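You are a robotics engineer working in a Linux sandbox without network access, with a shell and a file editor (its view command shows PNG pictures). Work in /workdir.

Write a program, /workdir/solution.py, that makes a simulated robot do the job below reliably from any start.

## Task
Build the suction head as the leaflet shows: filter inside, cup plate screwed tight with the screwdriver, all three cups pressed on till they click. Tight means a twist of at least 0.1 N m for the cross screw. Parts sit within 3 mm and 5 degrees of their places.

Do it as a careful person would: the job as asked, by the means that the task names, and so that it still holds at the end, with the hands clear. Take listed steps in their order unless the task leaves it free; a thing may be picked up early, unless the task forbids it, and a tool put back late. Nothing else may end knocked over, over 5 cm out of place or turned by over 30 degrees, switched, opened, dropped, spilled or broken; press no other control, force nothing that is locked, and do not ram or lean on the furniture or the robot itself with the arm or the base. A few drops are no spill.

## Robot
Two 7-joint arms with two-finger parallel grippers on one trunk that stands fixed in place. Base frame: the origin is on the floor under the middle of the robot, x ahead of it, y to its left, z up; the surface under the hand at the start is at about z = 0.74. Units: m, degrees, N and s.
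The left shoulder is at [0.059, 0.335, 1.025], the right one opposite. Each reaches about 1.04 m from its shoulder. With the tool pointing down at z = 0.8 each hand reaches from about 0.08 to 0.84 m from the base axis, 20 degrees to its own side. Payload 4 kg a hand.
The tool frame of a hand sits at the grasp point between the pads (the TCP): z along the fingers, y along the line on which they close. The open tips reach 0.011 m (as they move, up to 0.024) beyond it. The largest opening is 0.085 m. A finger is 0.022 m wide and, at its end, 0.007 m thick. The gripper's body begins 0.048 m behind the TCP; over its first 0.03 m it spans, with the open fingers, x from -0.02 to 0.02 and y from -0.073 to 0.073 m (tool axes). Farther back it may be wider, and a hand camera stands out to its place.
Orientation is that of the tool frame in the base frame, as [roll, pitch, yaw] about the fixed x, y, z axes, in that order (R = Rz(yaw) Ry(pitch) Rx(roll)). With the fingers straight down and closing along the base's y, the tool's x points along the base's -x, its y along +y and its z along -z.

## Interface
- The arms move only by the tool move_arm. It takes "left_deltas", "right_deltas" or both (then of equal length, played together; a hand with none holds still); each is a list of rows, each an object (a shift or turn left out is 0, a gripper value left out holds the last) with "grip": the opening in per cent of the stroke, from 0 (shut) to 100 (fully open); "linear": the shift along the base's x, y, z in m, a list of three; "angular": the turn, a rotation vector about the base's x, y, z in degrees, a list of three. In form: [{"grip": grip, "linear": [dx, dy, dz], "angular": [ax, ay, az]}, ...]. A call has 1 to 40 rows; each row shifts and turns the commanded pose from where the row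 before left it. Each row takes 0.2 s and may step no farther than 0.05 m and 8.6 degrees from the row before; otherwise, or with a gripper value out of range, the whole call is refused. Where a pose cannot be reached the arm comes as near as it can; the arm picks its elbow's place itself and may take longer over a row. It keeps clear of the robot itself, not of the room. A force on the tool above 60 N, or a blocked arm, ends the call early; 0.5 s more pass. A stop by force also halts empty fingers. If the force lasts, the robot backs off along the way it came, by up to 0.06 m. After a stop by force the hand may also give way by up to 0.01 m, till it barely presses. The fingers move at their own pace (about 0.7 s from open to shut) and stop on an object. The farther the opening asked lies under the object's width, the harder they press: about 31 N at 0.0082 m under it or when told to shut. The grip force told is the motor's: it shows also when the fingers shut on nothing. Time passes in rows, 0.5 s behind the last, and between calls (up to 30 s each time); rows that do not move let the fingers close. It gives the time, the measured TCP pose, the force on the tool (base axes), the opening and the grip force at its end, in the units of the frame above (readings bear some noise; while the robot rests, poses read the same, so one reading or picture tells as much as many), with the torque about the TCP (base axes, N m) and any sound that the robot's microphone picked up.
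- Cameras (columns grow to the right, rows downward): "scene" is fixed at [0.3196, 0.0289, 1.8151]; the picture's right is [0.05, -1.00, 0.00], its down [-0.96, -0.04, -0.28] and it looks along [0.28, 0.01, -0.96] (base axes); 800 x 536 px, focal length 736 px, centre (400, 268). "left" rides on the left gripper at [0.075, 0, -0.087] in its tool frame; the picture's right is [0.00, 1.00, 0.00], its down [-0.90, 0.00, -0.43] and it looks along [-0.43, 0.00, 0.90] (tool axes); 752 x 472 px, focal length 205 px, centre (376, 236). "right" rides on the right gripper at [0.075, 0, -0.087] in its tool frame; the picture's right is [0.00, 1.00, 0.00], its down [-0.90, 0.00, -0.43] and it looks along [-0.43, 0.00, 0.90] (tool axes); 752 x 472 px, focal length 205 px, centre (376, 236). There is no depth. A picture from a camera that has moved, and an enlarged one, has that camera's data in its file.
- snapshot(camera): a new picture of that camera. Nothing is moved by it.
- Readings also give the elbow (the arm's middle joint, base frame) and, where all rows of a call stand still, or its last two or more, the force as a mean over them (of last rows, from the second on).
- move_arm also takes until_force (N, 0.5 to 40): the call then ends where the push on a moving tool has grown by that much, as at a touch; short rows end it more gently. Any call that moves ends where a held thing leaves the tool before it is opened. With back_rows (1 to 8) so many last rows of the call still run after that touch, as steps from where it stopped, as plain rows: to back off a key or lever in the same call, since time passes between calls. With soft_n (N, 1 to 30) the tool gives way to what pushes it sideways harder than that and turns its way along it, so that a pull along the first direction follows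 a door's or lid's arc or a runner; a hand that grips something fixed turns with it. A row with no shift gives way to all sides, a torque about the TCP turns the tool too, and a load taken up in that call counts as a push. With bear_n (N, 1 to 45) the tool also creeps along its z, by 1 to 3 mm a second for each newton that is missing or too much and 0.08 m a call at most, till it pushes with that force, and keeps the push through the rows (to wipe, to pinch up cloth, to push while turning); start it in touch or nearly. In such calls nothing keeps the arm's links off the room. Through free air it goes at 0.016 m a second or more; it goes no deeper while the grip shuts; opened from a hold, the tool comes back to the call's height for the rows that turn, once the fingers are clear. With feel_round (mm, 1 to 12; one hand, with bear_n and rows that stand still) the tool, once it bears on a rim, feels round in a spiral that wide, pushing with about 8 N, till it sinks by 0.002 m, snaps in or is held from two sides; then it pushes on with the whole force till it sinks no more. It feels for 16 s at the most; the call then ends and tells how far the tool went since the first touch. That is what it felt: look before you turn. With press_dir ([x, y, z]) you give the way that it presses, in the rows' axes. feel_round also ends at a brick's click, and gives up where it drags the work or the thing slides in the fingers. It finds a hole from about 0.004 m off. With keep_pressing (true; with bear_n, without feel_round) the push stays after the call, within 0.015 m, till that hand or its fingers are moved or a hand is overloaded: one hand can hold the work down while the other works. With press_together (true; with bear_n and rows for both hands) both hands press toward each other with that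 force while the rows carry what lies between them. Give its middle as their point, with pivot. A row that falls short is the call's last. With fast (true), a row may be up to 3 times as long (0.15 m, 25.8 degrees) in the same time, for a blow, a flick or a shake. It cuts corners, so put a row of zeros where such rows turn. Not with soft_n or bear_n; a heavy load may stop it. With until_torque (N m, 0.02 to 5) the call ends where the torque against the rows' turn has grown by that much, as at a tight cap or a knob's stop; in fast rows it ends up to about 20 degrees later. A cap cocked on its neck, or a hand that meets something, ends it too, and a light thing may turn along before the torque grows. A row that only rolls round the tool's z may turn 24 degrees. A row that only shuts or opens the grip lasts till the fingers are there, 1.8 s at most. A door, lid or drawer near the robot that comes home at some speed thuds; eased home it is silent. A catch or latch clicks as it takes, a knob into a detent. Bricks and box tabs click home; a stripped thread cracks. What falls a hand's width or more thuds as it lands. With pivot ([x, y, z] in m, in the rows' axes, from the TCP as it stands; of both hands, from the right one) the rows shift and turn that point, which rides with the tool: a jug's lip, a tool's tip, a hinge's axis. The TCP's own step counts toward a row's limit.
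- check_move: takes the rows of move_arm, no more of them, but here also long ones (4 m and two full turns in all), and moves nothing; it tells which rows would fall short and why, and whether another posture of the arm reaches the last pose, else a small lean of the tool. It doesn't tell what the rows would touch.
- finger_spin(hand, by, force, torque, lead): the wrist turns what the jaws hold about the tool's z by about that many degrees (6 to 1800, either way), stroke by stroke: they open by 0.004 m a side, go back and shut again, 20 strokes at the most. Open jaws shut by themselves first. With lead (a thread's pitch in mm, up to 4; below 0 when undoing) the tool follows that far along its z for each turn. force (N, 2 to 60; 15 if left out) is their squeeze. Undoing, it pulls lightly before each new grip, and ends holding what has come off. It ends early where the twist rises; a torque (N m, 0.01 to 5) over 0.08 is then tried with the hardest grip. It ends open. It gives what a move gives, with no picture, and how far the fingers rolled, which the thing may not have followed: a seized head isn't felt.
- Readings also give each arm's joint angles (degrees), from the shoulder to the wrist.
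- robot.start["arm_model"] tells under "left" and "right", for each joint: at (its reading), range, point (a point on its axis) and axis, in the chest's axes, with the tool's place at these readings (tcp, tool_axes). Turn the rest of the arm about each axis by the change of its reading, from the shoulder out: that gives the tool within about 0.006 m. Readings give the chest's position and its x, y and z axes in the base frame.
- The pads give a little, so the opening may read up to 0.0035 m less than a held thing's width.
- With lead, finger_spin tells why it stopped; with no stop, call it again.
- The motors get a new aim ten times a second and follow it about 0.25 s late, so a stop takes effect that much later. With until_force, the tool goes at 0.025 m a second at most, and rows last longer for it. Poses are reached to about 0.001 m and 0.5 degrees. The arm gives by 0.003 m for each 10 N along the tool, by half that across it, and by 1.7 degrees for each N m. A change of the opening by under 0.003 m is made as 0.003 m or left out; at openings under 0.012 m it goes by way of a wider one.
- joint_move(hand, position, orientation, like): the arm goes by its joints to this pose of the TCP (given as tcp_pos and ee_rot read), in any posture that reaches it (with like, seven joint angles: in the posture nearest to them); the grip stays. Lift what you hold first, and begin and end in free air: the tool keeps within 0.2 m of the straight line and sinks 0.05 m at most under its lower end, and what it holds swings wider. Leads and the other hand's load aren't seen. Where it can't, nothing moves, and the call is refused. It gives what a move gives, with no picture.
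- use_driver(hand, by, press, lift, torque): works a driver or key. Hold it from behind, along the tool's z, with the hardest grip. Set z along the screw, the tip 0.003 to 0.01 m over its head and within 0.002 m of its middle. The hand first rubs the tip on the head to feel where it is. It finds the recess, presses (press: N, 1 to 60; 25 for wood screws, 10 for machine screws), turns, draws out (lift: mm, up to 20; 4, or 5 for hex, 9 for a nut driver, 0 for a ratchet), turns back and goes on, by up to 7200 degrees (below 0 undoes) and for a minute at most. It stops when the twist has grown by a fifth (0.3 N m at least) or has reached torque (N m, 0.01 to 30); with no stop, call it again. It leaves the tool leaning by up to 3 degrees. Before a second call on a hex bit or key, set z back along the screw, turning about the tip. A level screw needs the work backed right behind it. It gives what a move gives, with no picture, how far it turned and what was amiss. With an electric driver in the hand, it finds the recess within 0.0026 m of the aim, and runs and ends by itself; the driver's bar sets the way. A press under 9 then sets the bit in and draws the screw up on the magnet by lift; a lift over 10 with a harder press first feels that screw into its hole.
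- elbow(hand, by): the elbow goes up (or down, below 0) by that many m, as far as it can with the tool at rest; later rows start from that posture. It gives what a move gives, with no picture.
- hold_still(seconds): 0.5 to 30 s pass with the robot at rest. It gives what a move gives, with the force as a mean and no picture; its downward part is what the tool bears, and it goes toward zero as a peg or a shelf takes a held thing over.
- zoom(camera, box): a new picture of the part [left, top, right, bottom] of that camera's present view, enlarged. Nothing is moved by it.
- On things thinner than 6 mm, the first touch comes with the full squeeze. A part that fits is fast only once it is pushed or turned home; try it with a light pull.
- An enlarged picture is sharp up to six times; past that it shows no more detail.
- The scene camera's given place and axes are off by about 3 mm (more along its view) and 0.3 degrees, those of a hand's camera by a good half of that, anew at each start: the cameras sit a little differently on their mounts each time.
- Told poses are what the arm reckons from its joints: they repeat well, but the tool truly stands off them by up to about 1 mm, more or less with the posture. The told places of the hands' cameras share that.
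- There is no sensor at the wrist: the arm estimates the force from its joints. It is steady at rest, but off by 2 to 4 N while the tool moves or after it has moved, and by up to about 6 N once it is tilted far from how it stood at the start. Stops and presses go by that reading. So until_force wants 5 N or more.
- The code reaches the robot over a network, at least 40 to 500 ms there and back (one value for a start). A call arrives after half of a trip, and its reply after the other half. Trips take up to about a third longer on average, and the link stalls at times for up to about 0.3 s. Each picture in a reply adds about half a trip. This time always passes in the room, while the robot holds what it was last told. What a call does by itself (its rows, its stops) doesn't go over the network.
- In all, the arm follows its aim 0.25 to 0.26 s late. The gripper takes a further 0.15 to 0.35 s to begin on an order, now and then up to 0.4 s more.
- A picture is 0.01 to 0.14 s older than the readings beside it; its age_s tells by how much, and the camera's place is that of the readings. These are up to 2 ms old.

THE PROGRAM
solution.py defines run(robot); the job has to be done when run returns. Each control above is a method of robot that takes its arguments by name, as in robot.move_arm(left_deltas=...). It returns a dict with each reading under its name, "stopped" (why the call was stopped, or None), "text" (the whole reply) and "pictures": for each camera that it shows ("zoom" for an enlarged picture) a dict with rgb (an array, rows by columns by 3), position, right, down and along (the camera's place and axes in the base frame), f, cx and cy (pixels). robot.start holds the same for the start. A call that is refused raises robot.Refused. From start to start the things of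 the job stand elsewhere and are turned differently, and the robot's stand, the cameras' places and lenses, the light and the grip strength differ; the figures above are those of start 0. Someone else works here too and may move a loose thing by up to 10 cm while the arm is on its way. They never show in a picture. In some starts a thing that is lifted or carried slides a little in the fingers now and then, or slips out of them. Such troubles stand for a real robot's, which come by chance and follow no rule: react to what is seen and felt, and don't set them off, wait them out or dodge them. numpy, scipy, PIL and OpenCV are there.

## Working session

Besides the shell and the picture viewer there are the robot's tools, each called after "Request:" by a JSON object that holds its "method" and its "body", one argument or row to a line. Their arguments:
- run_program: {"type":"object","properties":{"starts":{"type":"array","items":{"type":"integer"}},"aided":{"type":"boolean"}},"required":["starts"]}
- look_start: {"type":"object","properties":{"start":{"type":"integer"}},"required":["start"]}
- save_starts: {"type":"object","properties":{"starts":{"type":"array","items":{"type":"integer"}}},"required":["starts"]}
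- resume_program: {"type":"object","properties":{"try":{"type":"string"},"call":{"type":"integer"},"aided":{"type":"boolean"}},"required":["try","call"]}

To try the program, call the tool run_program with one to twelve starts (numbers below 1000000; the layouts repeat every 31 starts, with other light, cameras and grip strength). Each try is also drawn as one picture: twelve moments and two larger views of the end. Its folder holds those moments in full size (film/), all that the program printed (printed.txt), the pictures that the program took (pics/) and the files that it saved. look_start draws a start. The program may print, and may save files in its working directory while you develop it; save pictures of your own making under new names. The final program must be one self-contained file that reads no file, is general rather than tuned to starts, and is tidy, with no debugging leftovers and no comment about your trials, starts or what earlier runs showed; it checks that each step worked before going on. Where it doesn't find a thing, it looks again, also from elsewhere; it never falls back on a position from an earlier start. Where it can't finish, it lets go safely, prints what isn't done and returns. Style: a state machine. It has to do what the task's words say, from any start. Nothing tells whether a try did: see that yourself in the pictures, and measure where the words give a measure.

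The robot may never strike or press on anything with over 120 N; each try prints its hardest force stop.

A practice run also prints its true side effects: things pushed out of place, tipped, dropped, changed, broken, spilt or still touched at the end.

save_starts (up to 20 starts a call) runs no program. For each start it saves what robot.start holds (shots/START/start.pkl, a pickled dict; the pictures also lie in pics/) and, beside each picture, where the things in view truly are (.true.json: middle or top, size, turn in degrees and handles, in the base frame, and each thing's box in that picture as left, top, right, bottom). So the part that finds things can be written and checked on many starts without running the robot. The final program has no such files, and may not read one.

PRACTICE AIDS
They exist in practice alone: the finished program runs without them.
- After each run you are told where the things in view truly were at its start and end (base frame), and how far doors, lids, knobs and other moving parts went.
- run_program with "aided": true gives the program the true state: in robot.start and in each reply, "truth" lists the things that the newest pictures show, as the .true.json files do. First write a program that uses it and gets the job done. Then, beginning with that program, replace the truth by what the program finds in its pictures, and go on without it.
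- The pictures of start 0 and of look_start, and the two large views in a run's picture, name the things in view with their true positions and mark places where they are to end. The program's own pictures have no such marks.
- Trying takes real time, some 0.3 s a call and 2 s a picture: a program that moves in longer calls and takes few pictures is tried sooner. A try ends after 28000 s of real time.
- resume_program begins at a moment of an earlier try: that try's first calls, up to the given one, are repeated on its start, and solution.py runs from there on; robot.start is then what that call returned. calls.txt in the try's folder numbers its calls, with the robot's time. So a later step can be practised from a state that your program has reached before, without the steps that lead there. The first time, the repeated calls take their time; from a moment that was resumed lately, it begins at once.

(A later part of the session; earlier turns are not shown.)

```bash
cd /workdir && cat src/20_vision* src/30_arm*
```

```text
# ----------------------------------------------------------------------- vision

SHADES = {"grey": (1 / 3, 1 / 3, 1 / 3), "dark": (-1 / 3, -1 / 3, -1 / 3), "blue": (-1.5, 0, 1.5),
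          "orange": (2, -1.5, -0.5), "red": (3, -3, 0), "green": (-2.5, 5, -2.5), "brass": (1, 1, -2)}


def smooth(image, sigma):
    return cv2.GaussianBlur(image.astype(np.float32), (0, 0), sigma)


def disc(radius):
    return cv2.getStructuringElement(cv2.MORPH_ELLIPSE, (2 * int(round(radius)) + 1,) * 2)


def grown(mask, pixels):
    return cv2.dilate(mask.astype(np.uint8), disc(pixels)) > 0


class View:
    """A picture with its camera. Its colours are scaled so that the table is near 1."""

    def __init__(self, picture, white, error=0.0, hidden=()):
        self.rgb = picture["rgb"].astype(np.float32) / np.float32(white)
        self.position = np.asarray(picture["position"], float) + error
        self.axes = np.array([picture[k] for k in ("right", "down", "along")], float)
        self.f, self.centre = picture["f"], np.array([picture["cx"], picture["cy"]]) - 0.5
        self.size = np.array(self.rgb.shape[1::-1])
        self.hidden = [solid for solid in hidden if self.cover([solid]).any()]
        self.shades = {}

    def shade(self, name):
        """The picture with its colours mixed so that one kind of surface stands out."""
        if name not in self.shades:
            self.shades[name] = self.roughness() if name == "rough" else self.rgb @ np.float32(SHADES[name])
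        return self.shades[name]

    def tint(self, name):
        """Like shade, but the same in light and shadow."""
        return smooth(self.shade(name), 0.8) / (smooth(self.rgb.max(axis=2), 0.8) + 0.06)

    def roughness(self):
        """Fine detail on colourless surfaces: a screw has it, the table and shadows have not."""
        grey = self.shade("grey")
        detail = smooth(np.abs(smooth(grey, 0.8) - smooth(grey, 2.2)), 1.4) / (smooth(grey, 15) + 0.05)
        detail = np.maximum(detail - 1.2 * np.median(detail), 0)
        coloured = (np.abs(self.tint("blue")) > 0.5) | (self.tint("green") > 0.6)
        return detail / (detail + 0.008) * (smooth(coloured, 3.5) < 0.06)

    def project(self, points):
        d = (np.asarray(points) - self.position) @ self.axes.T
        return self.centre + self.f * d[..., :2] / np.maximum(d[..., 2:], 0.005)

    def at_height(self, pixel, z):
        ray = np.append((np.asarray(pixel) - self.centre) / self.f, 1) @ self.axes
        return self.position + ray * (z - self.position[2]) / ray[2]

    def scale(self, point):
        """Pixels per metre at a point."""
        return self.f / max(0.005, (point - self.position) @ self.axes[2])

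    def shows(self, points, margin=3):
        uv = self.project(points)
        return np.all((uv > margin) & (uv < self.size - 1 - margin), axis=-1)

    def share(self, points):
        """The share of these points that are in the picture and not behind the robot."""
        us, vs = np.clip(self.project(points), 0, self.size - 1).round().astype(int).T
        return float(np.mean(self.shows(points) & ~self.cover(self.hidden)[vs, us]))

    def cover(self, solids):
        """The pixels that these solids cover."""
        mask = np.zeros(self.size[::-1], np.uint8)
        for solid in solids:
            corners = np.clip(self.project(solid), -2e4, 2e4).round().astype(np.int32)
            cv2.fillConvexPoly(mask, cv2.convexHull(corners), 1)
        return mask > 0

    def spots(self, mask, z, least, most):
        """The middles of the mask's blobs whose inner radius lies within bounds, at height z."""
        depth = cv2.distanceTransform(mask.astype(np.uint8), cv2.DIST_L2, 5)
        peaks = np.argwhere((depth > 0) & (depth == cv2.dilate(depth, np.ones((5, 5)))))
        found, taken = [], []
        for v, u in sorted(peaks, key=lambda p: -depth[p[0], p[1]])[:1500]:
            point = self.at_height((u, v), z)
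            radius = depth[v, u] / self.scale(point)
            if radius >= least and all(apart(point, p) > 1.6 * r for p, r in taken):
                taken.append((point, radius))
                if radius <= most:
                    found.append(point)
        return found

    def hull(self, solid):
        """A convex solid's corners on its outline, their pixels, and its edges' outward normals."""
        uv = self.project(solid)
        order = cv2.convexHull(uv.astype(np.float32), returnPoints=False)[:, 0]
        edges = np.roll(uv[order], -1, axis=0) - uv[order]
        keep = np.linalg.norm(edges, axis=1) > 1e-6
        return solid[order][keep], uv[order][keep], unit(edges[keep]) @ [[0, -1], [1, 0]]

    def outline(self, solids, hidden=(), count=160):
        """Points on the visible outline of a union of convex solids, and its normals in the picture."""
        hulls = [self.hull(s) for s in [*solids, *hidden, *self.hidden]]
        points, normals = [], []
        spans = [np.linalg.norm(np.roll(uv, -1, axis=0) - uv, axis=1) for _, uv, _ in hulls[:len(solids)]]
        spacing = sum(s.sum() for s in spans) / (3 * count)
        for i, span in enumerate(spans):
            corners, _, outward = hulls[i]
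            ends = np.cumsum(span)
            way = np.arange(spacing / 2, ends[-1], spacing)
            k = np.searchsorted(ends, way)
            back = ((ends[k] - way) / span[k])[:, None]
            p = back * corners[k] + (1 - back) * np.roll(corners, -1, axis=0)[k]
            uv, free = self.project(p) + 0.1 * outward[k], self.shows(p)
            for j, (_, pixels, sides) in enumerate(hulls):
                if j != i and len(pixels) > 2:
                    free &= (uv @ sides.T - np.sum(pixels * sides, axis=1)).max(axis=1) > 0
            points.append(p[free])
            normals.append(outward[k][free])
        points, normals = np.vstack(points), np.vstack(normals)
        every = max(1, len(points) // count)
        return points[::every], normals[::every]


class Camera:
    """One of the robot's cameras. Its place and error are told in the frame of what carries it."""

    def __init__(self, robot, name, carrier=np.eye(4)):
        self.robot, self.name = robot, name
        picture = robot.snapshot(camera=name)["pictures"][name]
        directions = np.transpose([picture[k] for k in ("right", "down", "along")])
        self.place = inverse(carrier) @ pose(picture["position"], directions)
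        self.f, self.centre = picture["f"], np.array([picture["cx"], picture["cy"]])
        self.size = np.array(picture["rgb"].shape[1::-1])
        self.white, self.error = np.ones(3), np.zeros(3)

    def look(self, point=None, radius=None, carrier=np.eye(4), hidden=()):
        """A new picture: the whole view, or enlarged so that it shows this radius round the point."""
        error = carrier[:3, :3] @ self.error
        if point is None:
            picture = self.robot.snapshot(camera=self.name)["pictures"][self.name]
        else:
            seen = apply(inverse(carrier @ self.place), point - error)
            scale = self.f / max(seen[2], 0.02)
            half = self.size * np.clip(radius * scale / self.size[1], 1 / 12, 1 / 2.02)
            middle = np.clip(self.centre + scale * seen[:2], half, self.size - half)
            corners = np.r_[middle - half, middle + half].tolist()
            picture = self.robot.zoom(camera=self.name, box=corners)["pictures"]["zoom"]
        return View(picture, self.white, error, hidden)

    def balance(self, view):
        """Takes the commonest colour of a picture, the table's, as white."""
        self.white = self.white * np.median(view.rgb.reshape(-1, 3), axis=0)


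class Edges:
    """Tells how well an outline, moved in many ways, lies on the edges of one picture."""

    def __init__(self, view, name, points, normals, doubt):
        self.view, self.points, self.normals, self.signed = view, points, normals, name != "grey"
        scale = view.scale(points.mean(axis=0))
        blur = max(1.1, 0.4 * doubt * scale, 0.0007 * scale if name == "rough" else 0)
        uv = view.project(points)
        border = 3 * (doubt * scale + blur) + 4
        self.corner = np.maximum(uv.min(axis=0) - border, 0).astype(int)
        right, bottom = (uv.max(axis=0) + border).astype(int)
        part = smooth(view.shade(name)[self.corner[1]:bottom, self.corner[0]:right], blur)
        self.slopes = np.dstack(np.gradient(part)[::-1]).astype(np.float32) * np.float32(2.5 * np.hypot(blur, 1.3))

    def strength(self, points):
        uv = (self.view.project(points) - self.corner).astype(np.float32)
        slope = cv2.remap(self.slopes, uv[..., 0], uv[..., 1], cv2.INTER_CUBIC)
        across = -np.sum(slope * self.normals, axis=-1)
        along = slope[..., 0] * self.normals[:, 1] - slope[..., 1] * self.normals[:, 0]
        edge = np.maximum((across if self.signed else np.abs(across)) - 0.7 * np.abs(along), 0)
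        return edge / (edge + 0.25)


def fit(views, looks, T, shift, twist=(0, 0, 0), frame=np.eye(3), hidden=(), rounds=4, tries=160):
    """Moves a model from pose T till its outlines lie on the edges of the pictures.

    looks is a list of (shade name, solids). shift and twist tell how far the pose may be off
    along and about the axes of frame. Returns the pose and its quality, from 0 to 1.
    """
    random = np.random.default_rng(0)
    leeway = np.r_[shift, np.radians(twist)]
    size = max(np.linalg.norm(s, axis=1).max() for _, solids in looks for s in solids)
    mean, spread, quality = np.zeros(6), np.diag((leeway > 0) * 1.0), 0.0

    def placed(x):
        change = np.atleast_2d(x) * leeway
        return Rotation.from_rotvec(change[:, 3:] @ frame.T).as_matrix() @ T[:3, :3], origin(T) + change[:, :3] @ frame.T

    doubt = max(max(shift), 0.5 * size * leeway[3:].max())
    for _ in range(rounds):
        now = pose(*[a[0] for a in placed(mean)][::-1])
        edges = []
        for view, (name, solids) in itertools.product(views, looks):
            points, normals = view.outline(moved(now, solids), hidden)
            if len(points) >= 12:
                edges.append((Edges(view, name, points, normals, doubt), apply(inverse(now), points)))
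        if not edges:
            return T, 0.0
        for _ in range(4):
            x = np.clip(mean + random.standard_normal((tries, 6)) @ spread, -3, 3)
            x[0] = mean
            R, p = placed(x)
            marks = np.mean([e.strength(local @ R.transpose(0, 2, 1) + p[:, None]).mean(axis=1) for e, local in edges], 0)
            best = x[np.argsort(-marks * (1 - 0.006 * np.sum(x ** 2, axis=1)))[:tries // 8]]
            values, vectors = np.linalg.eigh(np.cov(best.T) + np.outer(best.mean(0) - mean, best.mean(0) - mean) / 2)
            mean, spread, quality = best.mean(axis=0), (vectors * np.sqrt(np.maximum(values, 0))).T, marks.max()
        doubt /= 3
        spread = 1.3 * spread + np.diag(leeway > 0) * 0.3 * doubt / max(max(shift), 1e-4)
    return pose(*[a[0] for a in placed(mean)][::-1]), float(quality)


# ------------------------------------------------------------------------- arms

STROKE = 0.085
UPPER_ARM, FOREARM, WRIST = 0.4208, 0.3143, 0.3095
PAD_HALF_WIDTH, PAD_CORNER = 0.0109, 0.0047
PARKINGS = ((0.28, 0.55, 90), (0.11, 0.66, 130))


def fingertip(opening):
    """How far the fingertips reach beyond the TCP."""
    return 0.024 - 0.057 * (1 - np.sqrt(1 - (opening / 0.114 - 0.088) ** 2))


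def pad(opening):
    """The outline of a finger's pad, halfway between the fingers in the tool frame."""
    tip, arc = fingertip(opening), np.radians(np.linspace(0, 90, 7))
    half = np.column_stack([PAD_HALF_WIDTH - PAD_CORNER * (1 - np.cos(arc)), 0 * arc, tip - PAD_CORNER * (1 - np.sin(arc))])
    half = np.vstack([[PAD_HALF_WIDTH, 0, tip - 0.0372], half])
    return np.vstack([half, half[::-1] * [-1, 1, 1]])


def hand_boxes(opening):
    """The hand as boxes (low corner, high corner) in the tool frame: six of the fingers, then the rest."""
    tip, w = fingertip(opening), opening / 2
    fingers = [((-0.011, w, tip - 0.006), (0.011, w + 0.0075, tip)),
               ((-0.0115, w, tip - 0.034), (0.0115, w + 0.014, tip - 0.006)),
               ((-0.02, w, tip - 0.058), (0.02, w + 0.032, tip - 0.034))]
    fingers += [((a[0], -b[1], a[2]), (b[0], -a[1], b[2])) for a, b in fingers]
    knuckles = max(0.063, w + 0.031)
    return np.array(fingers + [((-0.02, -knuckles, -0.095), (0.02, knuckles, min(tip - 0.052, -0.03))),
                               ((-0.046, -0.044, -0.15), (0.046, 0.044, -0.076)),
                               ((0.04, -0.02, -0.125), (0.1, 0.02, -0.078)),
                               ((-0.07, -0.05, -0.2), (0.085, 0.05, -0.135)),
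                               ((-0.05, -0.05, -0.36), (0.05, 0.05, -0.2))])


@functools.lru_cache
def hand_points(opening):
    """Points all over the hand's surface, in the tool frame."""
    points = []
    for low, high in hand_boxes(opening):
        spacing = 0.003 + 0.07 * (0.024 - high[2])
        lines = [np.linspace(a, b, int((b - a) / spacing) + 2) for a, b in zip(low, high)]
        grid = np.stack(np.meshgrid(*lines), axis=-1).reshape(-1, 3)
        points.append(grid[np.any(np.isclose(grid, low) | np.isclose(grid, high), axis=1)])
    points, outline = np.vstack(points), pad(opening)[:8]
    at_tips = points[:, 2] > outline[1, 2]
    width = np.interp(points[at_tips, 2], outline[:, 2], outline[:, 0])
    points[at_tips, 0] = np.clip(points[at_tips, 0], -width, width)
    return points


def eased(steps):
    """The shares of a way of so many steps, row by row, with a gentle start and end."""
    n = int(np.ceil(steps)) + 2
    pace = np.minimum(2.5, np.minimum(np.arange(1, n + 1), np.arange(n, 0, -1)))
    return np.cumsum(pace) / pace.sum()


class Arm:
    """One arm: its readings, its camera, and its load in the tool frame."""

    def __init__(self, robot, name, readings):
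        self.robot, self.name, self.readings = robot, name, readings
        self.side = 1 if name == "left" else -1
        self.shoulder = np.array([0.059, 0.335 * self.side, 1.025])
        self.parkings = [pose([x, y * self.side, 0.95], tool_axes(yaw * self.side)) for x, y, yaw in PARKINGS]
        self.parking = self.parkings[0]
        self.camera = Camera(robot, name, self.pose)
        self.load, self.at_rest, self.clicks = None, True, 0

    def read(self, key):
        return self.readings[f"{self.name}_{key}"]

    @property
    def pose(self):
        return pose(self.read("tcp_pos"), Rotation.from_euler("xyz", self.read("ee_rot"), degrees=True).as_matrix())

    @property
    def opening(self):
        return self.read("opening")

    @property
    def held(self):
        """The load in the base frame."""
        return Thing(self.load.kind, self.pose @ self.load.pose)

    @property
    def solids(self):
        """Hulls round the parts of the hand, the six of the fingers first, and round the arm's links."""
        joints, cube = [self.shoulder, self.read("elbow"), origin(backed(self.pose, WRIST))], box(*[(-0.055, 0.055)] * 3)
        return moved(self.pose, [box(*corners.T) for corners in hand_boxes(self.opening)]) \
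            + [np.vstack([a + cube, b + cube]) for a, b in zip(joints, joints[1:])]

    def points(self):
        """Points all over the hand and its load, in the tool frame."""
        return np.vstack([hand_points(round(self.opening, 3)), *(self.load.solids if self.load else [])])

    # Reach

    def posture(self, T):
        """For a tool pose: the arm's stretch, the wrist's bend and roll, and the yaw that centres the last joint."""
        way = origin(T) - WRIST * T[:3, 2] - self.shoulder
        stretch = np.linalg.norm(way)
        dip = np.arccos(np.clip((stretch ** 2 + FOREARM ** 2 - UPPER_ARM ** 2) / (2 * stretch * FOREARM), -1, 1))
        forearm = turn([-way[1], way[0], 0], np.degrees(dip)) @ way
        roll = wrap(bearing(swing(T[:3, 2], -Z) @ forearm) - bearing(way))
        return stretch, angle(forearm, T[:3, 2]), roll, bearing(way) + roll + 163 * self.side

    def strain(self, T):
        """How awkward a tool pose is for this arm: 0 if easy, infinite if out of reach."""
        stretch, bend, roll, middle = self.posture(T)
        last_joint = abs(wrap(yaw_and_lean(T[:3, :3])[0] - middle))
        if not (0.3 < stretch < 0.724 and 22 < bend < 114 and abs(roll) < 125 and last_joint < 155):
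            return np.inf
        return sum(max(0, excess) for excess in ((stretch - 0.69) / 0.015, (45 - bend) / 10, (bend - 100) / 7,
                                                 (abs(roll) - 90) / 15, (last_joint - 115) / 15))

    def within_reach(self, T):
        """The pose, drawn level toward the shoulder as far as the arm's length asks."""
        way = origin(backed(T, WRIST)) - self.shoulder
        excess = np.hypot(*way[:2]) - np.sqrt(0.722 ** 2 - way[2] ** 2)
        return shifted(T, -max(0, excess) * unit(way * [1, 1, 0]))

    def path(self, goals, step=0.04, turn_step=7.0):
        """Poses in short steps from the hand's pose through the goals; long turns go the way that the last joint allows."""
        poses, T = [], self.pose
        for goal in goals:
            (yaw, lean), (new_yaw, new_lean) = yaw_and_lean(T[:3, :3]), yaw_and_lean(goal[:3, :3])
            spin, way = wrap(new_yaw - yaw), origin(goal) - origin(T)
            if abs(spin) > 5 or np.linalg.norm(way) > 0.1:
                middle, new_middle = self.posture(T)[3], self.posture(goal)[3]
                spin = new_middle + wrap(new_yaw - new_middle) - middle - wrap(yaw - middle)
            steps = max(np.linalg.norm(way) / step, (abs(spin) + np.linalg.norm(new_lean - lean)) / turn_step)
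            if steps > 1e-3:
                poses += [pose(origin(T) + k * way, tool_axes(yaw + k * spin, lean + k * (new_lean - lean)))
                          for k in eased(steps)]
            T = goal
        return poses or [T]

    def rows(self, poses):
        return [{"linear": (origin(b) - origin(a)).tolist(), "angular": rotation_vector(b[:3, :3] @ a[:3, :3].T).tolist()}
                for a, b in zip([self.pose] + poses, poses)]

    def can_follow(self, goals):
        """Asks the robot whether the whole way through the goals is in reach."""
        poses = self.path(goals)
        poses = poses[::-1][::len(poses) // 40 + 1][::-1]
        try:
            reply = self.robot.check_move(**{self.name + "_deltas": self.rows(poses)})
        except self.robot.Refused:
            return False
        return "every row is in reach" in reply["text"]

    # Moves

    def call(self, tool, **arguments):
        try:
            reply = getattr(self.robot, tool)(**arguments)
        except self.robot.Refused as refusal:
            raise Setback(f"the robot refused {tool}: {refusal}")
        self.readings.update(reply)
        self.at_rest = tool == "hold_still"
        self.clicks += "snap" in reply["text"].partition("heard")[2]
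        if self.load and (self.opening < 0.002 or "left the tool" in (reply["stopped"] or "")):
            name, self.load = self.load.kind.name, None
            raise Setback(f"the {name} slipped out of the {self.name} hand")
        return reply

    def play(self, rows, **options):
        return self.call("move_arm", **{self.name + "_deltas": rows}, **options)

    def move(self, *goals, step=0.04, turn_step=7.0, **options):
        """Moves through the goals; returns why it was stopped, or None."""
        poses = self.path(goals, step, turn_step)
        for first in range(0, len(poses), 40):
            part = poses[first:first + 40]
            stop = self.play(self.rows(part), **options)["stopped"]
            if not stop and not options and not near(self.pose, part[-1], 0.005, 3):
                stop = self.play(self.rows(self.path(part[-1:], step, turn_step)[:40]))["stopped"]
            if stop or not near(self.pose, part[-1], 0.01, 4):
                return stop or "it fell short"
        return None

    def go(self, *goals, **options):
        stop = self.move(*goals, **options)
        if stop:
            raise Setback(f"the {self.name} hand was stopped: {stop}")

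    def rest(self):
        if not self.at_rest:
            self.call("hold_still", seconds=0.6)

    def go_exactly(self, goal):
        """Goes to a nearby pose, and again while the hand comes to rest beside it."""
        for _ in range(3):
            self.rest()
            if near(self.pose, goal, 0.0003, 0.3):
                break
            self.go(goal, step=0.01, turn_step=4)

    def lift(self, height, step=0.015):
        self.go(self.within_reach(raised(self.pose, height)), step=step)
        self.rest()

    def lower(self, depth, force=6.0, step=0.002):
        """Goes down gently; returns whether the hand or its load touched something on the way."""
        return bool(self.move(raised(self.pose, -depth), step=step, until_force=force))

    def press(self, lowest):
        """Pushes down ever harder, till something clicks or the hand sinks to the lowest height; then eases off."""
        clicks, aim = self.clicks, origin(self.pose)[2]
        while self.clicks == clicks and self.read("wrist_force")[2] < 32 and aim + 0.03 > origin(self.pose)[2] > lowest:
            self.play([{"linear": [0, 0, -0.002]}] * 2 + [{}])
            aim -= 0.004
        self.play([{"linear": [0, 0, (origin(self.pose)[2] - aim) / 4]}] * 4)

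    def twist(self, point, axis, degrees, pace):
        """Presses along an axis and turns clockwise about it; returns whether the twist rose and stopped it."""
        step = pose(point, turn(axis, -pace)) @ pose(-point)
        for done in np.arange(0, degrees, 30 * pace):
            count = min(30, round((degrees - done) / pace))
            poses = [np.linalg.matrix_power(step, k + 1) @ self.pose for k in range(count)]
            stop = self.play(self.rows(poses), bear_n=10, press_dir=(-axis).tolist(), until_torque=0.4)["stopped"]
            if stop and "torque" not in stop:
                raise Setback(f"the {self.name} hand was stopped: {stop}")
            if stop:
                return True
        return False

    def grip(self, opening):
        self.play([{"grip": float(np.clip(100 * opening / STROKE, 0, 100))}])

    def let_go(self, opening):
        self.load = None
        self.grip(opening)
        self.rest()

    # Looks

    def look(self, point=None, radius=None):
        self.rest()
        return self.camera.look(point, radius, self.pose, self.solids[:6])

    def unwind(self):
        """Takes the arm by its joints into its working posture, over the table's near side."""
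        self.call("joint_move", hand=self.name, position=[0.36, 0.24 * self.side, 0.95],
                  orientation=[180, 0, wrap(180 + 30 * self.side)], like=[-10, 18, -30, 120, 15, 45, 115])

    def calibrate(self):
        """Learns the table's colour and, from the open fingers' outline, where the camera truly sits."""
        self.grip(STROKE)
        self.lift(-0.09, step=0.03)
        self.camera.balance(self.look(apply(self.pose, [0.05, 0, 0.1]), 0.05))
        pads = [np.vstack([pad(STROKE) + side * y * Y for y in (0.0425, 0.049)]) for side in (1, -1)]
        results = []
        for _ in range(2):
            self.go(shifted(self.pose, 0.09 * self.side * Y))
            self.rest()
            view = self.camera.look(origin(self.pose), 0.05, self.pose)
            seen, quality = fit([view], [("dark", pads)], self.pose, (0.002, 0.002, 0.003), frame=self.pose[:3, :3], rounds=5)
            results.append((quality, origin(inverse(self.pose) @ seen)))
        quality, offset = max(results, key=lambda result: result[0])
        if quality < 0.25:
            raise Setback(f"the {self.name} camera does not show the fingers")
        self.camera.error = self.camera.error - offset
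```

```bash
cd /workdir && cat src/40_bench*
```

```text
# -------------------------------------------------------------------- the bench

class Relief:
    """A map of how high things stand on the table, to keep hands and loads clear of them."""
    CORNER, CELL, SHAPE = np.array([0.05, -0.7]), 0.001, (1100, 1500)
    MARGINS = (0.001, 0.003, 0.006, 0.012)

    def __init__(self, solids):
        self.maps = {0: np.full(self.SHAPE, TABLE, np.float32)}
        for solid in sorted(solids, key=lambda s: s[:, 2].max()):
            corners = ((solid[:, :2] - self.CORNER) / self.CELL)[:, ::-1].round().astype(np.int32)
            cv2.fillConvexPoly(self.maps[0], cv2.convexHull(corners), float(max(TABLE, solid[:, 2].max())))

    def height(self, points, margin=0):
        """The greatest height within the margin round each point."""
        if margin not in self.maps:
            self.maps[margin] = cv2.dilate(self.maps[0], disc(margin / self.CELL))
        cells = np.clip(((points[..., :2] - self.CORNER) / self.CELL).round(), 0, np.array(self.SHAPE) - 1).astype(int)
        return self.maps[margin][cells[..., 0], cells[..., 1]]

    def room(self, points):
        """The widest of the margins that the points keep from all that stands on the table."""
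        room = 0.0
        for margin in self.MARGINS:
            if np.any(points[..., 2] < self.height(points, margin) - 1e-4):
                break
            room = margin
        return room


def best_place(view, tint, marks, gaps, z, xs, ys, yaws):
    """The level pose at which the marks show this tint and the gaps do not, and how well."""
    image, best = np.clip(view.tint(tint), 0, 0.8), (pose(), -1.0)
    grid = np.stack([*np.meshgrid(xs, ys), np.full((len(ys), len(xs)), z)], axis=-1)

    def mean_at(points):
        pixels = [view.project(grid + p).astype(np.float32) for p in points]
        return np.mean([cv2.remap(image, uv[..., 0], uv[..., 1], cv2.INTER_LINEAR) for uv in pixels], axis=0)

    for yaw in yaws:
        match = mean_at(marks @ turn(Z, yaw).T) - mean_at(gaps @ turn(Z, yaw).T)
        if match.max() > best[1]:
            best = pose(grid[np.unravel_index(match.argmax(), match.shape)], turn(Z, yaw)), float(match.max())
    return best


def find_housing(view):
    T, match = best_place(view, "red", ring(0.0222, 0, n=16), np.vstack([ring(r, 0, n=8) for r in (0.015, 0.029)]),
                          TABLE + HOUSING_TOP, np.arange(0.35, 0.8, 0.0015), np.arange(-0.35, 0.45, 0.0015), [0])
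    return T if match > 0.2 else None


def find_leaflet(view):
    T, match = best_place(view, "blue", LEAFLET_PRINT, LEAFLET_PRINT + 0.025 * Y, TABLE,
                          np.arange(0.7, 1.1, 0.004), np.arange(-0.4, 0.55, 0.004), np.arange(-24, 25, 3))
    return T if match > 0.35 else None


class Bench:
    """What is known of the work place: the fixtures, the head so far, and the loose things."""
    LEAST_QUALITY = {AIR_FILTER: 0.45, CUP_PLATE: 0.45, SCREW: 0.44, SUCTION_CUP: 0.45, DRIVER: 0.4}

    def __init__(self, housing, leaflet):
        self.housing, self.leaflet = housing, leaflet
        self.mounted, self.loose, self.misses = [], [], []

    def all(self, kind):
        return [thing for thing in self.loose if thing.kind is kind]

    def built_in(self, kind):
        return [thing for thing in self.mounted if thing.kind is kind]

    def unseen(self, kind):
        return kind.count - len(self.built_in(kind)) - len(self.all(kind))

    def forget(self, thing):
        self.loose = [other for other in self.loose if other is not thing]

    def note(self, thing):
        """Takes a thing into the list, in place of one at its spot or else of the one seen longest ago."""
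        for other in self.all(thing.kind):
            if apart(other.middle, thing.middle) < 0.6 * thing.kind.radius:
                self.forget(other)
        self.loose.append(thing)
        if self.unseen(thing.kind) < 0:
            self.forget(self.all(thing.kind)[0])

    def seats(self, kind):
        """The poses in which the parts of a kind belong; the screws as they stand before they are driven."""
        places = {AIR_FILTER: [-FILTER_DEPTH * Z], CUP_PLATE: [0 * Z], SCREW: SCREW_HOLES, SUCTION_CUP: NIPPLES + CUP_SEAT * Z}
        return [self.housing @ pose(place) for place in places[kind]]

    def free_seats(self, kind):
        return [seat for seat in self.seats(kind)
                if all(apart(origin(seat), thing.middle) > 0.02 for thing in self.built_in(kind))]

    def fixed_solids(self):
        return moved(self.housing, BASE_PLATE + HOUSING + RACK + PEGS) + moved(self.leaflet, LEAFLET) \
            + [s for thing in self.mounted for s in thing.solids]

    def relief(self, without=None, more=()):
        return Relief(self.fixed_solids() + [s for t in self.loose if t is not without for s in t.solids] + list(more))

    def tops(self, kind):
        """The solids on which a thing may rest: the low ones, and those of the head."""
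        if not self.built_in(CUP_PLATE):
            head = HOUSING[:1]
        else:
            head = TRIANGLE + BOSS + [ring(0.002, LOOSE_CUP, c) for c in NIPPLES if kind is SUCTION_CUP]
        return moved(self.housing, BASE_PLATE + RACK), moved(self.housing, head)

    def floors(self, kind, point):
        """The levels on which a thing may rest at this place."""
        def inside(solid):
            return cv2.pointPolygonTest(cv2.convexHull(solid[:, :2].astype(np.float32)), point[:2].tolist(), True)

        low, high = self.tops(kind)
        leeway = 0.002 if kind is SCREW else 0.006
        levels = {round(solid[:, 2].max(), 4) for solid in low + high if inside(solid) > -leeway}
        return levels if any(inside(solid) > leeway for solid in low) else levels | {TABLE}

    def footings(self, kind, view, point):
        """Where a thing may rest that seems to be at this point over the table."""
        height, pixel = point[2] - TABLE, view.project(point)
        levels = {round(solid[:, 2].max(), 4) for tops in self.tops(kind) for solid in tops} | {TABLE}
        feet = {level: view.at_height(pixel, level + height) - height * Z for level in sorted(levels)}
        return [foot for level, foot in feet.items() if level in self.floors(kind, foot)]

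    def on_table(self, point):
        return np.all(np.abs(point - origin(self.housing))[:2] < TABLE_HALF)

    def bare_levels(self, view):
        """For each pixel the height of the bare, level surface that it shows; 0 on and near all else."""
        tops = sum(self.tops(SCREW), [])
        holes = RACK_HOLES + [raised_ring + 1e-4 * Z for raised_ring in PLATE_HOLES + PIN_HOLE if self.built_in(CUP_PLATE)]
        solids = self.fixed_solids() + moved(self.housing, holes) + [s for t in self.loose if t.kind is not SCREW for s in t.solids]
        levels = np.full(view.size[::-1], TABLE, np.float32)
        for solid in sorted(solids, key=lambda s: s[:, 2].max()):
            levels[view.cover([solid])] = 0
            if any(np.array_equal(solid, top) for top in tops):
                levels[view.cover([solid[solid[:, 2] > solid[:, 2].max() - 1e-4]])] = solid[:, 2].max()
        levels[view.cover(view.hidden)] = 0
        margin = disc(0.0025 * view.scale(view.at_height((view.size - 1) / 2, TABLE)))
        return levels * (cv2.erode(levels, margin) == cv2.dilate(levels, margin))

    def recognise(self, kind, view, guesses, doubt, before=None):
        """The resting thing that fits the picture best, or None; in doubt it lies or stands as it was seen before.

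        A guess is a footing and a hint of the direction.
        """
        def merit(thing):
            return thing.quality + (0.08 if before and before.lies == thing.lies else 0)

        poses = []
        for foot, hint in guesses:
            if kind in (AIR_FILTER, SUCTION_CUP):
                poses.append(kind.standing(foot))
            if kind in (SCREW, SUCTION_CUP):
                poses.append(pose(foot + kind.length * Z, turn(X, 180)))
            if kind is CUP_PLATE:
                poses += [kind.standing(foot, hint + a) for a in (0, 120, 240)]
            else:
                poses += [kind.lying(foot, a) for a in ([hint] if kind is DRIVER else range(0, 360, 45))]
        twist = 3 if kind in (CUP_PLATE, DRIVER) else 15
        rough = sorted((self.refit(Thing(kind, T), view, doubt, twist, 3, 64) for T in poses), key=merit)
        fine = [self.refit(thing, view, doubt / 2, twist / 3) for thing in rough[-3:]]
        if kind is SCREW:
            bare = self.bare_levels(view) > 0
            fine = [Thing(kind, t.pose, (t.quality + self.contrast(t, view, bare)) / 2) for t in fine]
        best = max(fine, key=merit)
        return best if best.quality > self.LEAST_QUALITY[kind] and view.share(np.vstack(best.solids)) > 0.6 else None

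    def looks(self, thing):
        on_rack = abs(thing.floor - TABLE - RACK_TOP) < 0.002
        return SCREW_ON_WOOD if thing.kind is SCREW and on_rack else thing.kind.looks

    def contrast(self, screw, view, bare):
        """How much more a screw's pixels look like a screw than the bare ones round them."""
        image, scale = view.shade(self.looks(screw)[0][0]), view.scale(screw.middle)
        inside = view.cover(screw.solids)
        around = grown(inside, 0.004 * scale) & ~grown(inside, 0.0015 * scale) & bare
        if not around.any() or not (inside & bare).any():
            return 0.0
        return float(image[inside].mean() - image[around].mean())

    def refit(self, thing, view, doubt, twist, rounds=4, tries=160):
        """Fits a thing that rests on a level surface anew."""
        kind, looks = thing.kind, self.looks(thing)
        if kind is not CUP_PLATE and not thing.lies:
            return Thing(kind, *fit([view], looks, thing.pose, (doubt, doubt, 0), rounds=rounds, tries=tries))
        to_middle = pose(kind.length / 2 * Z)
        looks = [(name, moved(inverse(to_middle), solids)) for name, solids in looks]
        frame = axes(Z, X if thing.upright else thing.axis)
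        T, quality = fit([view], looks, thing.pose @ to_middle, (doubt, doubt, 0),
                         (0, twist / 2 if kind is SUCTION_CUP else 0, twist), frame, rounds=rounds, tries=tries)
        return Thing(kind, T @ inverse(to_middle), quality)

    def coloured_spots(self, view, passed_over):
        """What may be a filter, plate, cup or screwdriver in a picture: its kind and guesses of its place."""
        known = [s for thing in self.built_in(SUCTION_CUP) + passed_over for s in thing.solids]
        free = ~grown(view.cover(known + view.hidden + moved(self.leaflet, LEAFLET)), 3)

        def spots(mask, height, least, most):
            return [p for p in view.spots(mask & free, TABLE + height, least, most) if self.on_table(p)][:6]

        rack = grown(view.cover(moved(self.housing, RACK + PEGS)), 5)
        warm = view.tint("orange") > np.where(rack, 0.72, 0.3)
        brass = spots((view.tint("brass") > 0.35) & ~rack, 0.015, 0.004, 0.013)
        green = spots(view.tint("green") > 0.4, 0.017, 0.005, 0.02)
        found = [(SUCTION_CUP, [(p, None)]) for p in spots(view.tint("blue") > 0.5, 0.028, 0.009, 0.03)]
        found += [(AIR_FILTER, [(p, None)]) for p in spots(warm, 0.025, 0.011, 0.026)]
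        found.append((CUP_PLATE, [((a + b) / 2 + 0.029 * np.cross(Z, unit(b - a)), bearing(b - a) - 90)
                                  for a, b in itertools.permutations(brass, 2) if abs(apart(a, b) - 0.1) < 0.01]))
        found.append((DRIVER, [(a - 0.012 * unit(b - a), bearing(b - a))
                               for a, b in itertools.permutations(green, 2) if abs(apart(a, b) - 0.079) < 0.012]))
        found = [(kind, [(foot, hint) for point, hint in guesses for foot in self.footings(kind, view, point)])
                 for kind, guesses in found if len(self.built_in(kind)) < kind.count]
        return [(kind, guesses) for kind, guesses in found if guesses]

    def small_marks(self, view):
        """The footings of what may be a screw in an enlarged picture, the strongest mark first."""
        scale, levels = view.scale(view.at_height((view.size - 1) / 2, TABLE)), self.bare_levels(view)
        grey, bare = view.shade("grey"), levels > 0
        detail = np.minimum(np.abs(smooth(grey, 0.0005 * scale) / smooth(grey, 0.002 * scale).clip(0.1) - 1), 0.12)
        marks, plain = smooth(detail * bare, 0.004 * scale), smooth(detail, 2) < 0.02
        peaks = (marks == cv2.dilate(marks, disc(0.006 * scale))) & (marks > 0.018) & bare
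        found = []
        for v, u in sorted(np.argwhere(peaks), key=lambda peak: -marks[peak[0], peak[1]]):
            foot = view.at_height((u, v), levels[v, u] + 0.004) - 0.004 * Z
            around = foot + ring(0.019, 0, n=24)
            if self.on_table(foot) and view.shows(around).all():
                us, vs = view.project(around).round().astype(int).T
                if (plain & bare)[vs, us].sum() >= max(4, 0.7 * bare[vs, us].sum()):
                    found.append(foot)
        return found
```

```bash
cd /workdir && cat src/50_planner*
```

```text
# --------------------------------------------------------------------- planning

HOVER = 0.05
ROOM_COST = {0.012: 0, 0.006: 1, 0.003: 3, 0.001: 7, 0.0: np.inf}


@dataclass
class Grasp:
    """A way to take a thing: the tool's pose and the opening with which the fingers come."""
    pose: np.ndarray
    opening: float
    cost: float
    arm: Arm = None


def hovers(arm, grasp):
    """Whether the hand stands over a grasp, ready to go down."""
    return near(arm.pose, arm.within_reach(raised(grasp.pose, HOVER)), 0.015, 20)


def plain_grasps(thing):
    """Grasps across the axis of a standing or lying thing."""
    kind, standing = thing.kind, not thing.lies
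    yaws = range(0, 360, 15) if standing else bearing(thing.axis) + np.array([0, 180])
    pitches = range(-30, 31, 10) if standing or kind is DRIVER else range(-50, 51, 10)
    floor = thing.floor
    for yaw, pitch in itertools.product(yaws, pitches):
        T = pose(thing.along(kind.grip_at), tool_axes(yaw) @ turn(Y, pitch))
        T = backed(T, fingertip(kind.width) - kind.grip_depth)
        T = raised(T, max(0, floor + 0.003 - apply(T, pad(kind.width))[:, 2].min()))
        for play, cost in ((0.016, 0), (0.008, 2)):
            yield Grasp(T, kind.width + play, cost + abs(pitch) / (6 if standing or kind is DRIVER else 25))


def pinch(point, floor, yaw, pitch, inset):
    """The tool pose with the fingertips just over the floor and the point this far inside the pads.

    The inset is counted from the pads' edge on the tool's -x side, or from the other edge if below 0.
    """
    R = tool_axes(yaw) @ turn(Y, pitch)
    outline = pad(SCREW.width) @ R.T
    low = outline[:, 2].min()
    a, b, level = outline[:-1], outline[1:], low + 0.0045
    cut = (a[:, 2] < level) != (b[:, 2] < level)
    edges = a[cut] + (b - a)[cut] * ((level - a[cut, 2]) / (b - a)[cut, 2])[:, None]
    spot = edges[1 if inset > 0 else 0] + inset * unit(edges[0] - edges[1])
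    return pose([*(point - spot)[:2], floor + 0.001 - low], R)


def head_grasps(screw):
    """Grasps on a lying screw's head that leave its shank free."""
    head, floor = screw.along(SCREW.grip_at), screw.middle[2] - SCREW.lying_height
    for pitch, (play, cost) in itertools.product(range(0, 51, 10), ((0.007, 0), (0.004, 2))):
        yield Grasp(pinch(head, floor, bearing(-screw.axis), -pitch, 0.0035), SCREW.width + play, cost + pitch / 10)


def any_screw_grasps(screw):
    """Grasps that are only good for moving a screw: across it, aslant, or end to end."""
    floor, head = screw.middle[2] - SCREW.lying_height, screw.along(SCREW.grip_at)
    ways = [(0, head, 0.011, 0.008, 0), (0, head, 0.011, 0.0035, 1), (0, head, 0.011, -0.0035, 1),
            (25, screw.along(0.012), 0.015, 0.009, 3), (-25, screw.along(0.012), 0.015, 0.009, 3),
            (90, screw.middle, 0.019, 0.008, 2), (90, screw.middle, 0.019, 0.0045, 3), (90, screw.middle, 0.019, -0.0045, 3)]
    for (slant, point, span, inset, cost), back, pitch in itertools.product(ways, (0, 180), range(-50, 51, 10)):
        T = pinch(point, floor, bearing(screw.axis) + slant + back, pitch, inset)
        for play, more in ((0.007, 0), (0.004, 2)):
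            yield Grasp(T, span + play, cost + more + abs(pitch) / 20)


def shank_grasps(screw):
    """Grasps on a screw that stands on its head, aslant so that it can be laid down."""
    for yaw, pitch in itertools.product(range(0, 360, 15), (-40, 40, -30, 30)):
        T = backed(pose(screw.along(0.005), tool_axes(yaw) @ turn(Y, pitch)), fingertip(0.006) - 0.004)
        yield Grasp(T, 0.018, (40 - abs(pitch)) / 10)


def grasps_on(thing, for_good):
    """The ways to take a thing: for good, or just to move it to another place."""
    if thing.kind is not SCREW:
        return plain_grasps(thing)
    if for_good:
        return head_grasps(thing) if thing.lies else []
    return any_screw_grasps(thing) if thing.lies else shank_grasps(thing)


def awkwardness(arm, T, opening, relief):
    """How tight a tool pose is for reach and room; infinite if it cannot be taken."""
    strain = arm.strain(T)
    if np.isinf(strain):
        return strain
    local = hand_points(round(opening, 3))
    sag = 0.06 * (fingertip(opening) - local[:, 2:])
    return strain + ROOM_COST[relief.room(apply(T, local) - sag * Z)]


def best_goal(arm, hold, opening, goals, relief, limit=np.inf):
    """Of the goals (a pose of the load and its cost), the best one: its whole cost, and the load's pose."""
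    best, release = (limit, None), inverse(hold)
    for goal, cost in goals:
        if cost < best[0]:
            cost += awkwardness(arm, goal @ release, opening, relief)
            best = (cost, goal) if cost < best[0] else best
    return best


def best_grasp(arms, thing, grasps, goals, relief, tried, limit=np.inf):
    """The grasp that takes the thing to one of the goals with the least cost under the limit, or None."""
    rated = []
    for grasp, arm in itertools.product(grasps, arms):
        cost = grasp.cost + awkwardness(arm, grasp.pose, grasp.opening, relief)
        if cost < limit:
            cost += 4 * sum(near(grasp.pose, T, 0.012, 20) for T in tried) + difference(arm.pose, grasp.pose)[1] / 180
            cost -= 3 * hovers(arm, grasp)
            rated.append(Grasp(grasp.pose, grasp.opening, cost, arm))
    best = None
    for grasp in sorted(rated, key=lambda g: g.cost)[:80]:
        if grasp.cost < limit:
            hold = inverse(grasp.pose) @ thing.pose
            cost, goal = best_goal(grasp.arm, hold, grasp.opening, goals, relief, limit - grasp.cost)
            if goal is not None:
                limit = grasp.cost + cost
                best = Grasp(grasp.pose, grasp.opening, limit, grasp.arm)
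    return best


def spun(seats):
    """Goals for a round part: the seats, turned any way."""
    return [(seat @ pose(rotation=turn(Z, a)), 0) for seat in seats for a in range(0, 360, 15)]


def spare_places(kind, relief, side):
    """Goals just over bare table that both hands reach; a screw is best left pointing at the arm on this side."""
    grid = [np.array([x, y, TABLE]) for x in np.arange(0.34, 0.53, 0.03) for y in np.arange(-0.2, 0.33, 0.04)]
    around = np.vstack([ring(r + kind.radius, 0) for r in (-kind.radius, 0, 0.02, 0.04, 0.06)])
    free = [p for p in grid if relief.height(p + around, 0.012).max() < TABLE + 0.001]
    goals = []
    for point in sorted(free, key=lambda p: apart(p, (0.44, 0.06)))[:2]:
        for a in range(0, 360, 15):
            if kind in (AIR_FILTER, SUCTION_CUP, CUP_PLATE):
                goals.append((kind.standing(point + 0.003 * Z, a), 0))
            if kind is not CUP_PLATE:
                cost = abs(wrap(a + 35 * side)) / 40 if kind is SCREW else 12
                goals.append((kind.lying(point + 0.003 * Z, a), cost))
            if kind is SCREW:
                tip_raised = pose(point + 0.016 * Z, axes(heading(a) - 0.45 * Z, Z))
                goals.append((tip_raised, cost + 8))
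    return sorted(goals, key=lambda goal: goal[1])
```

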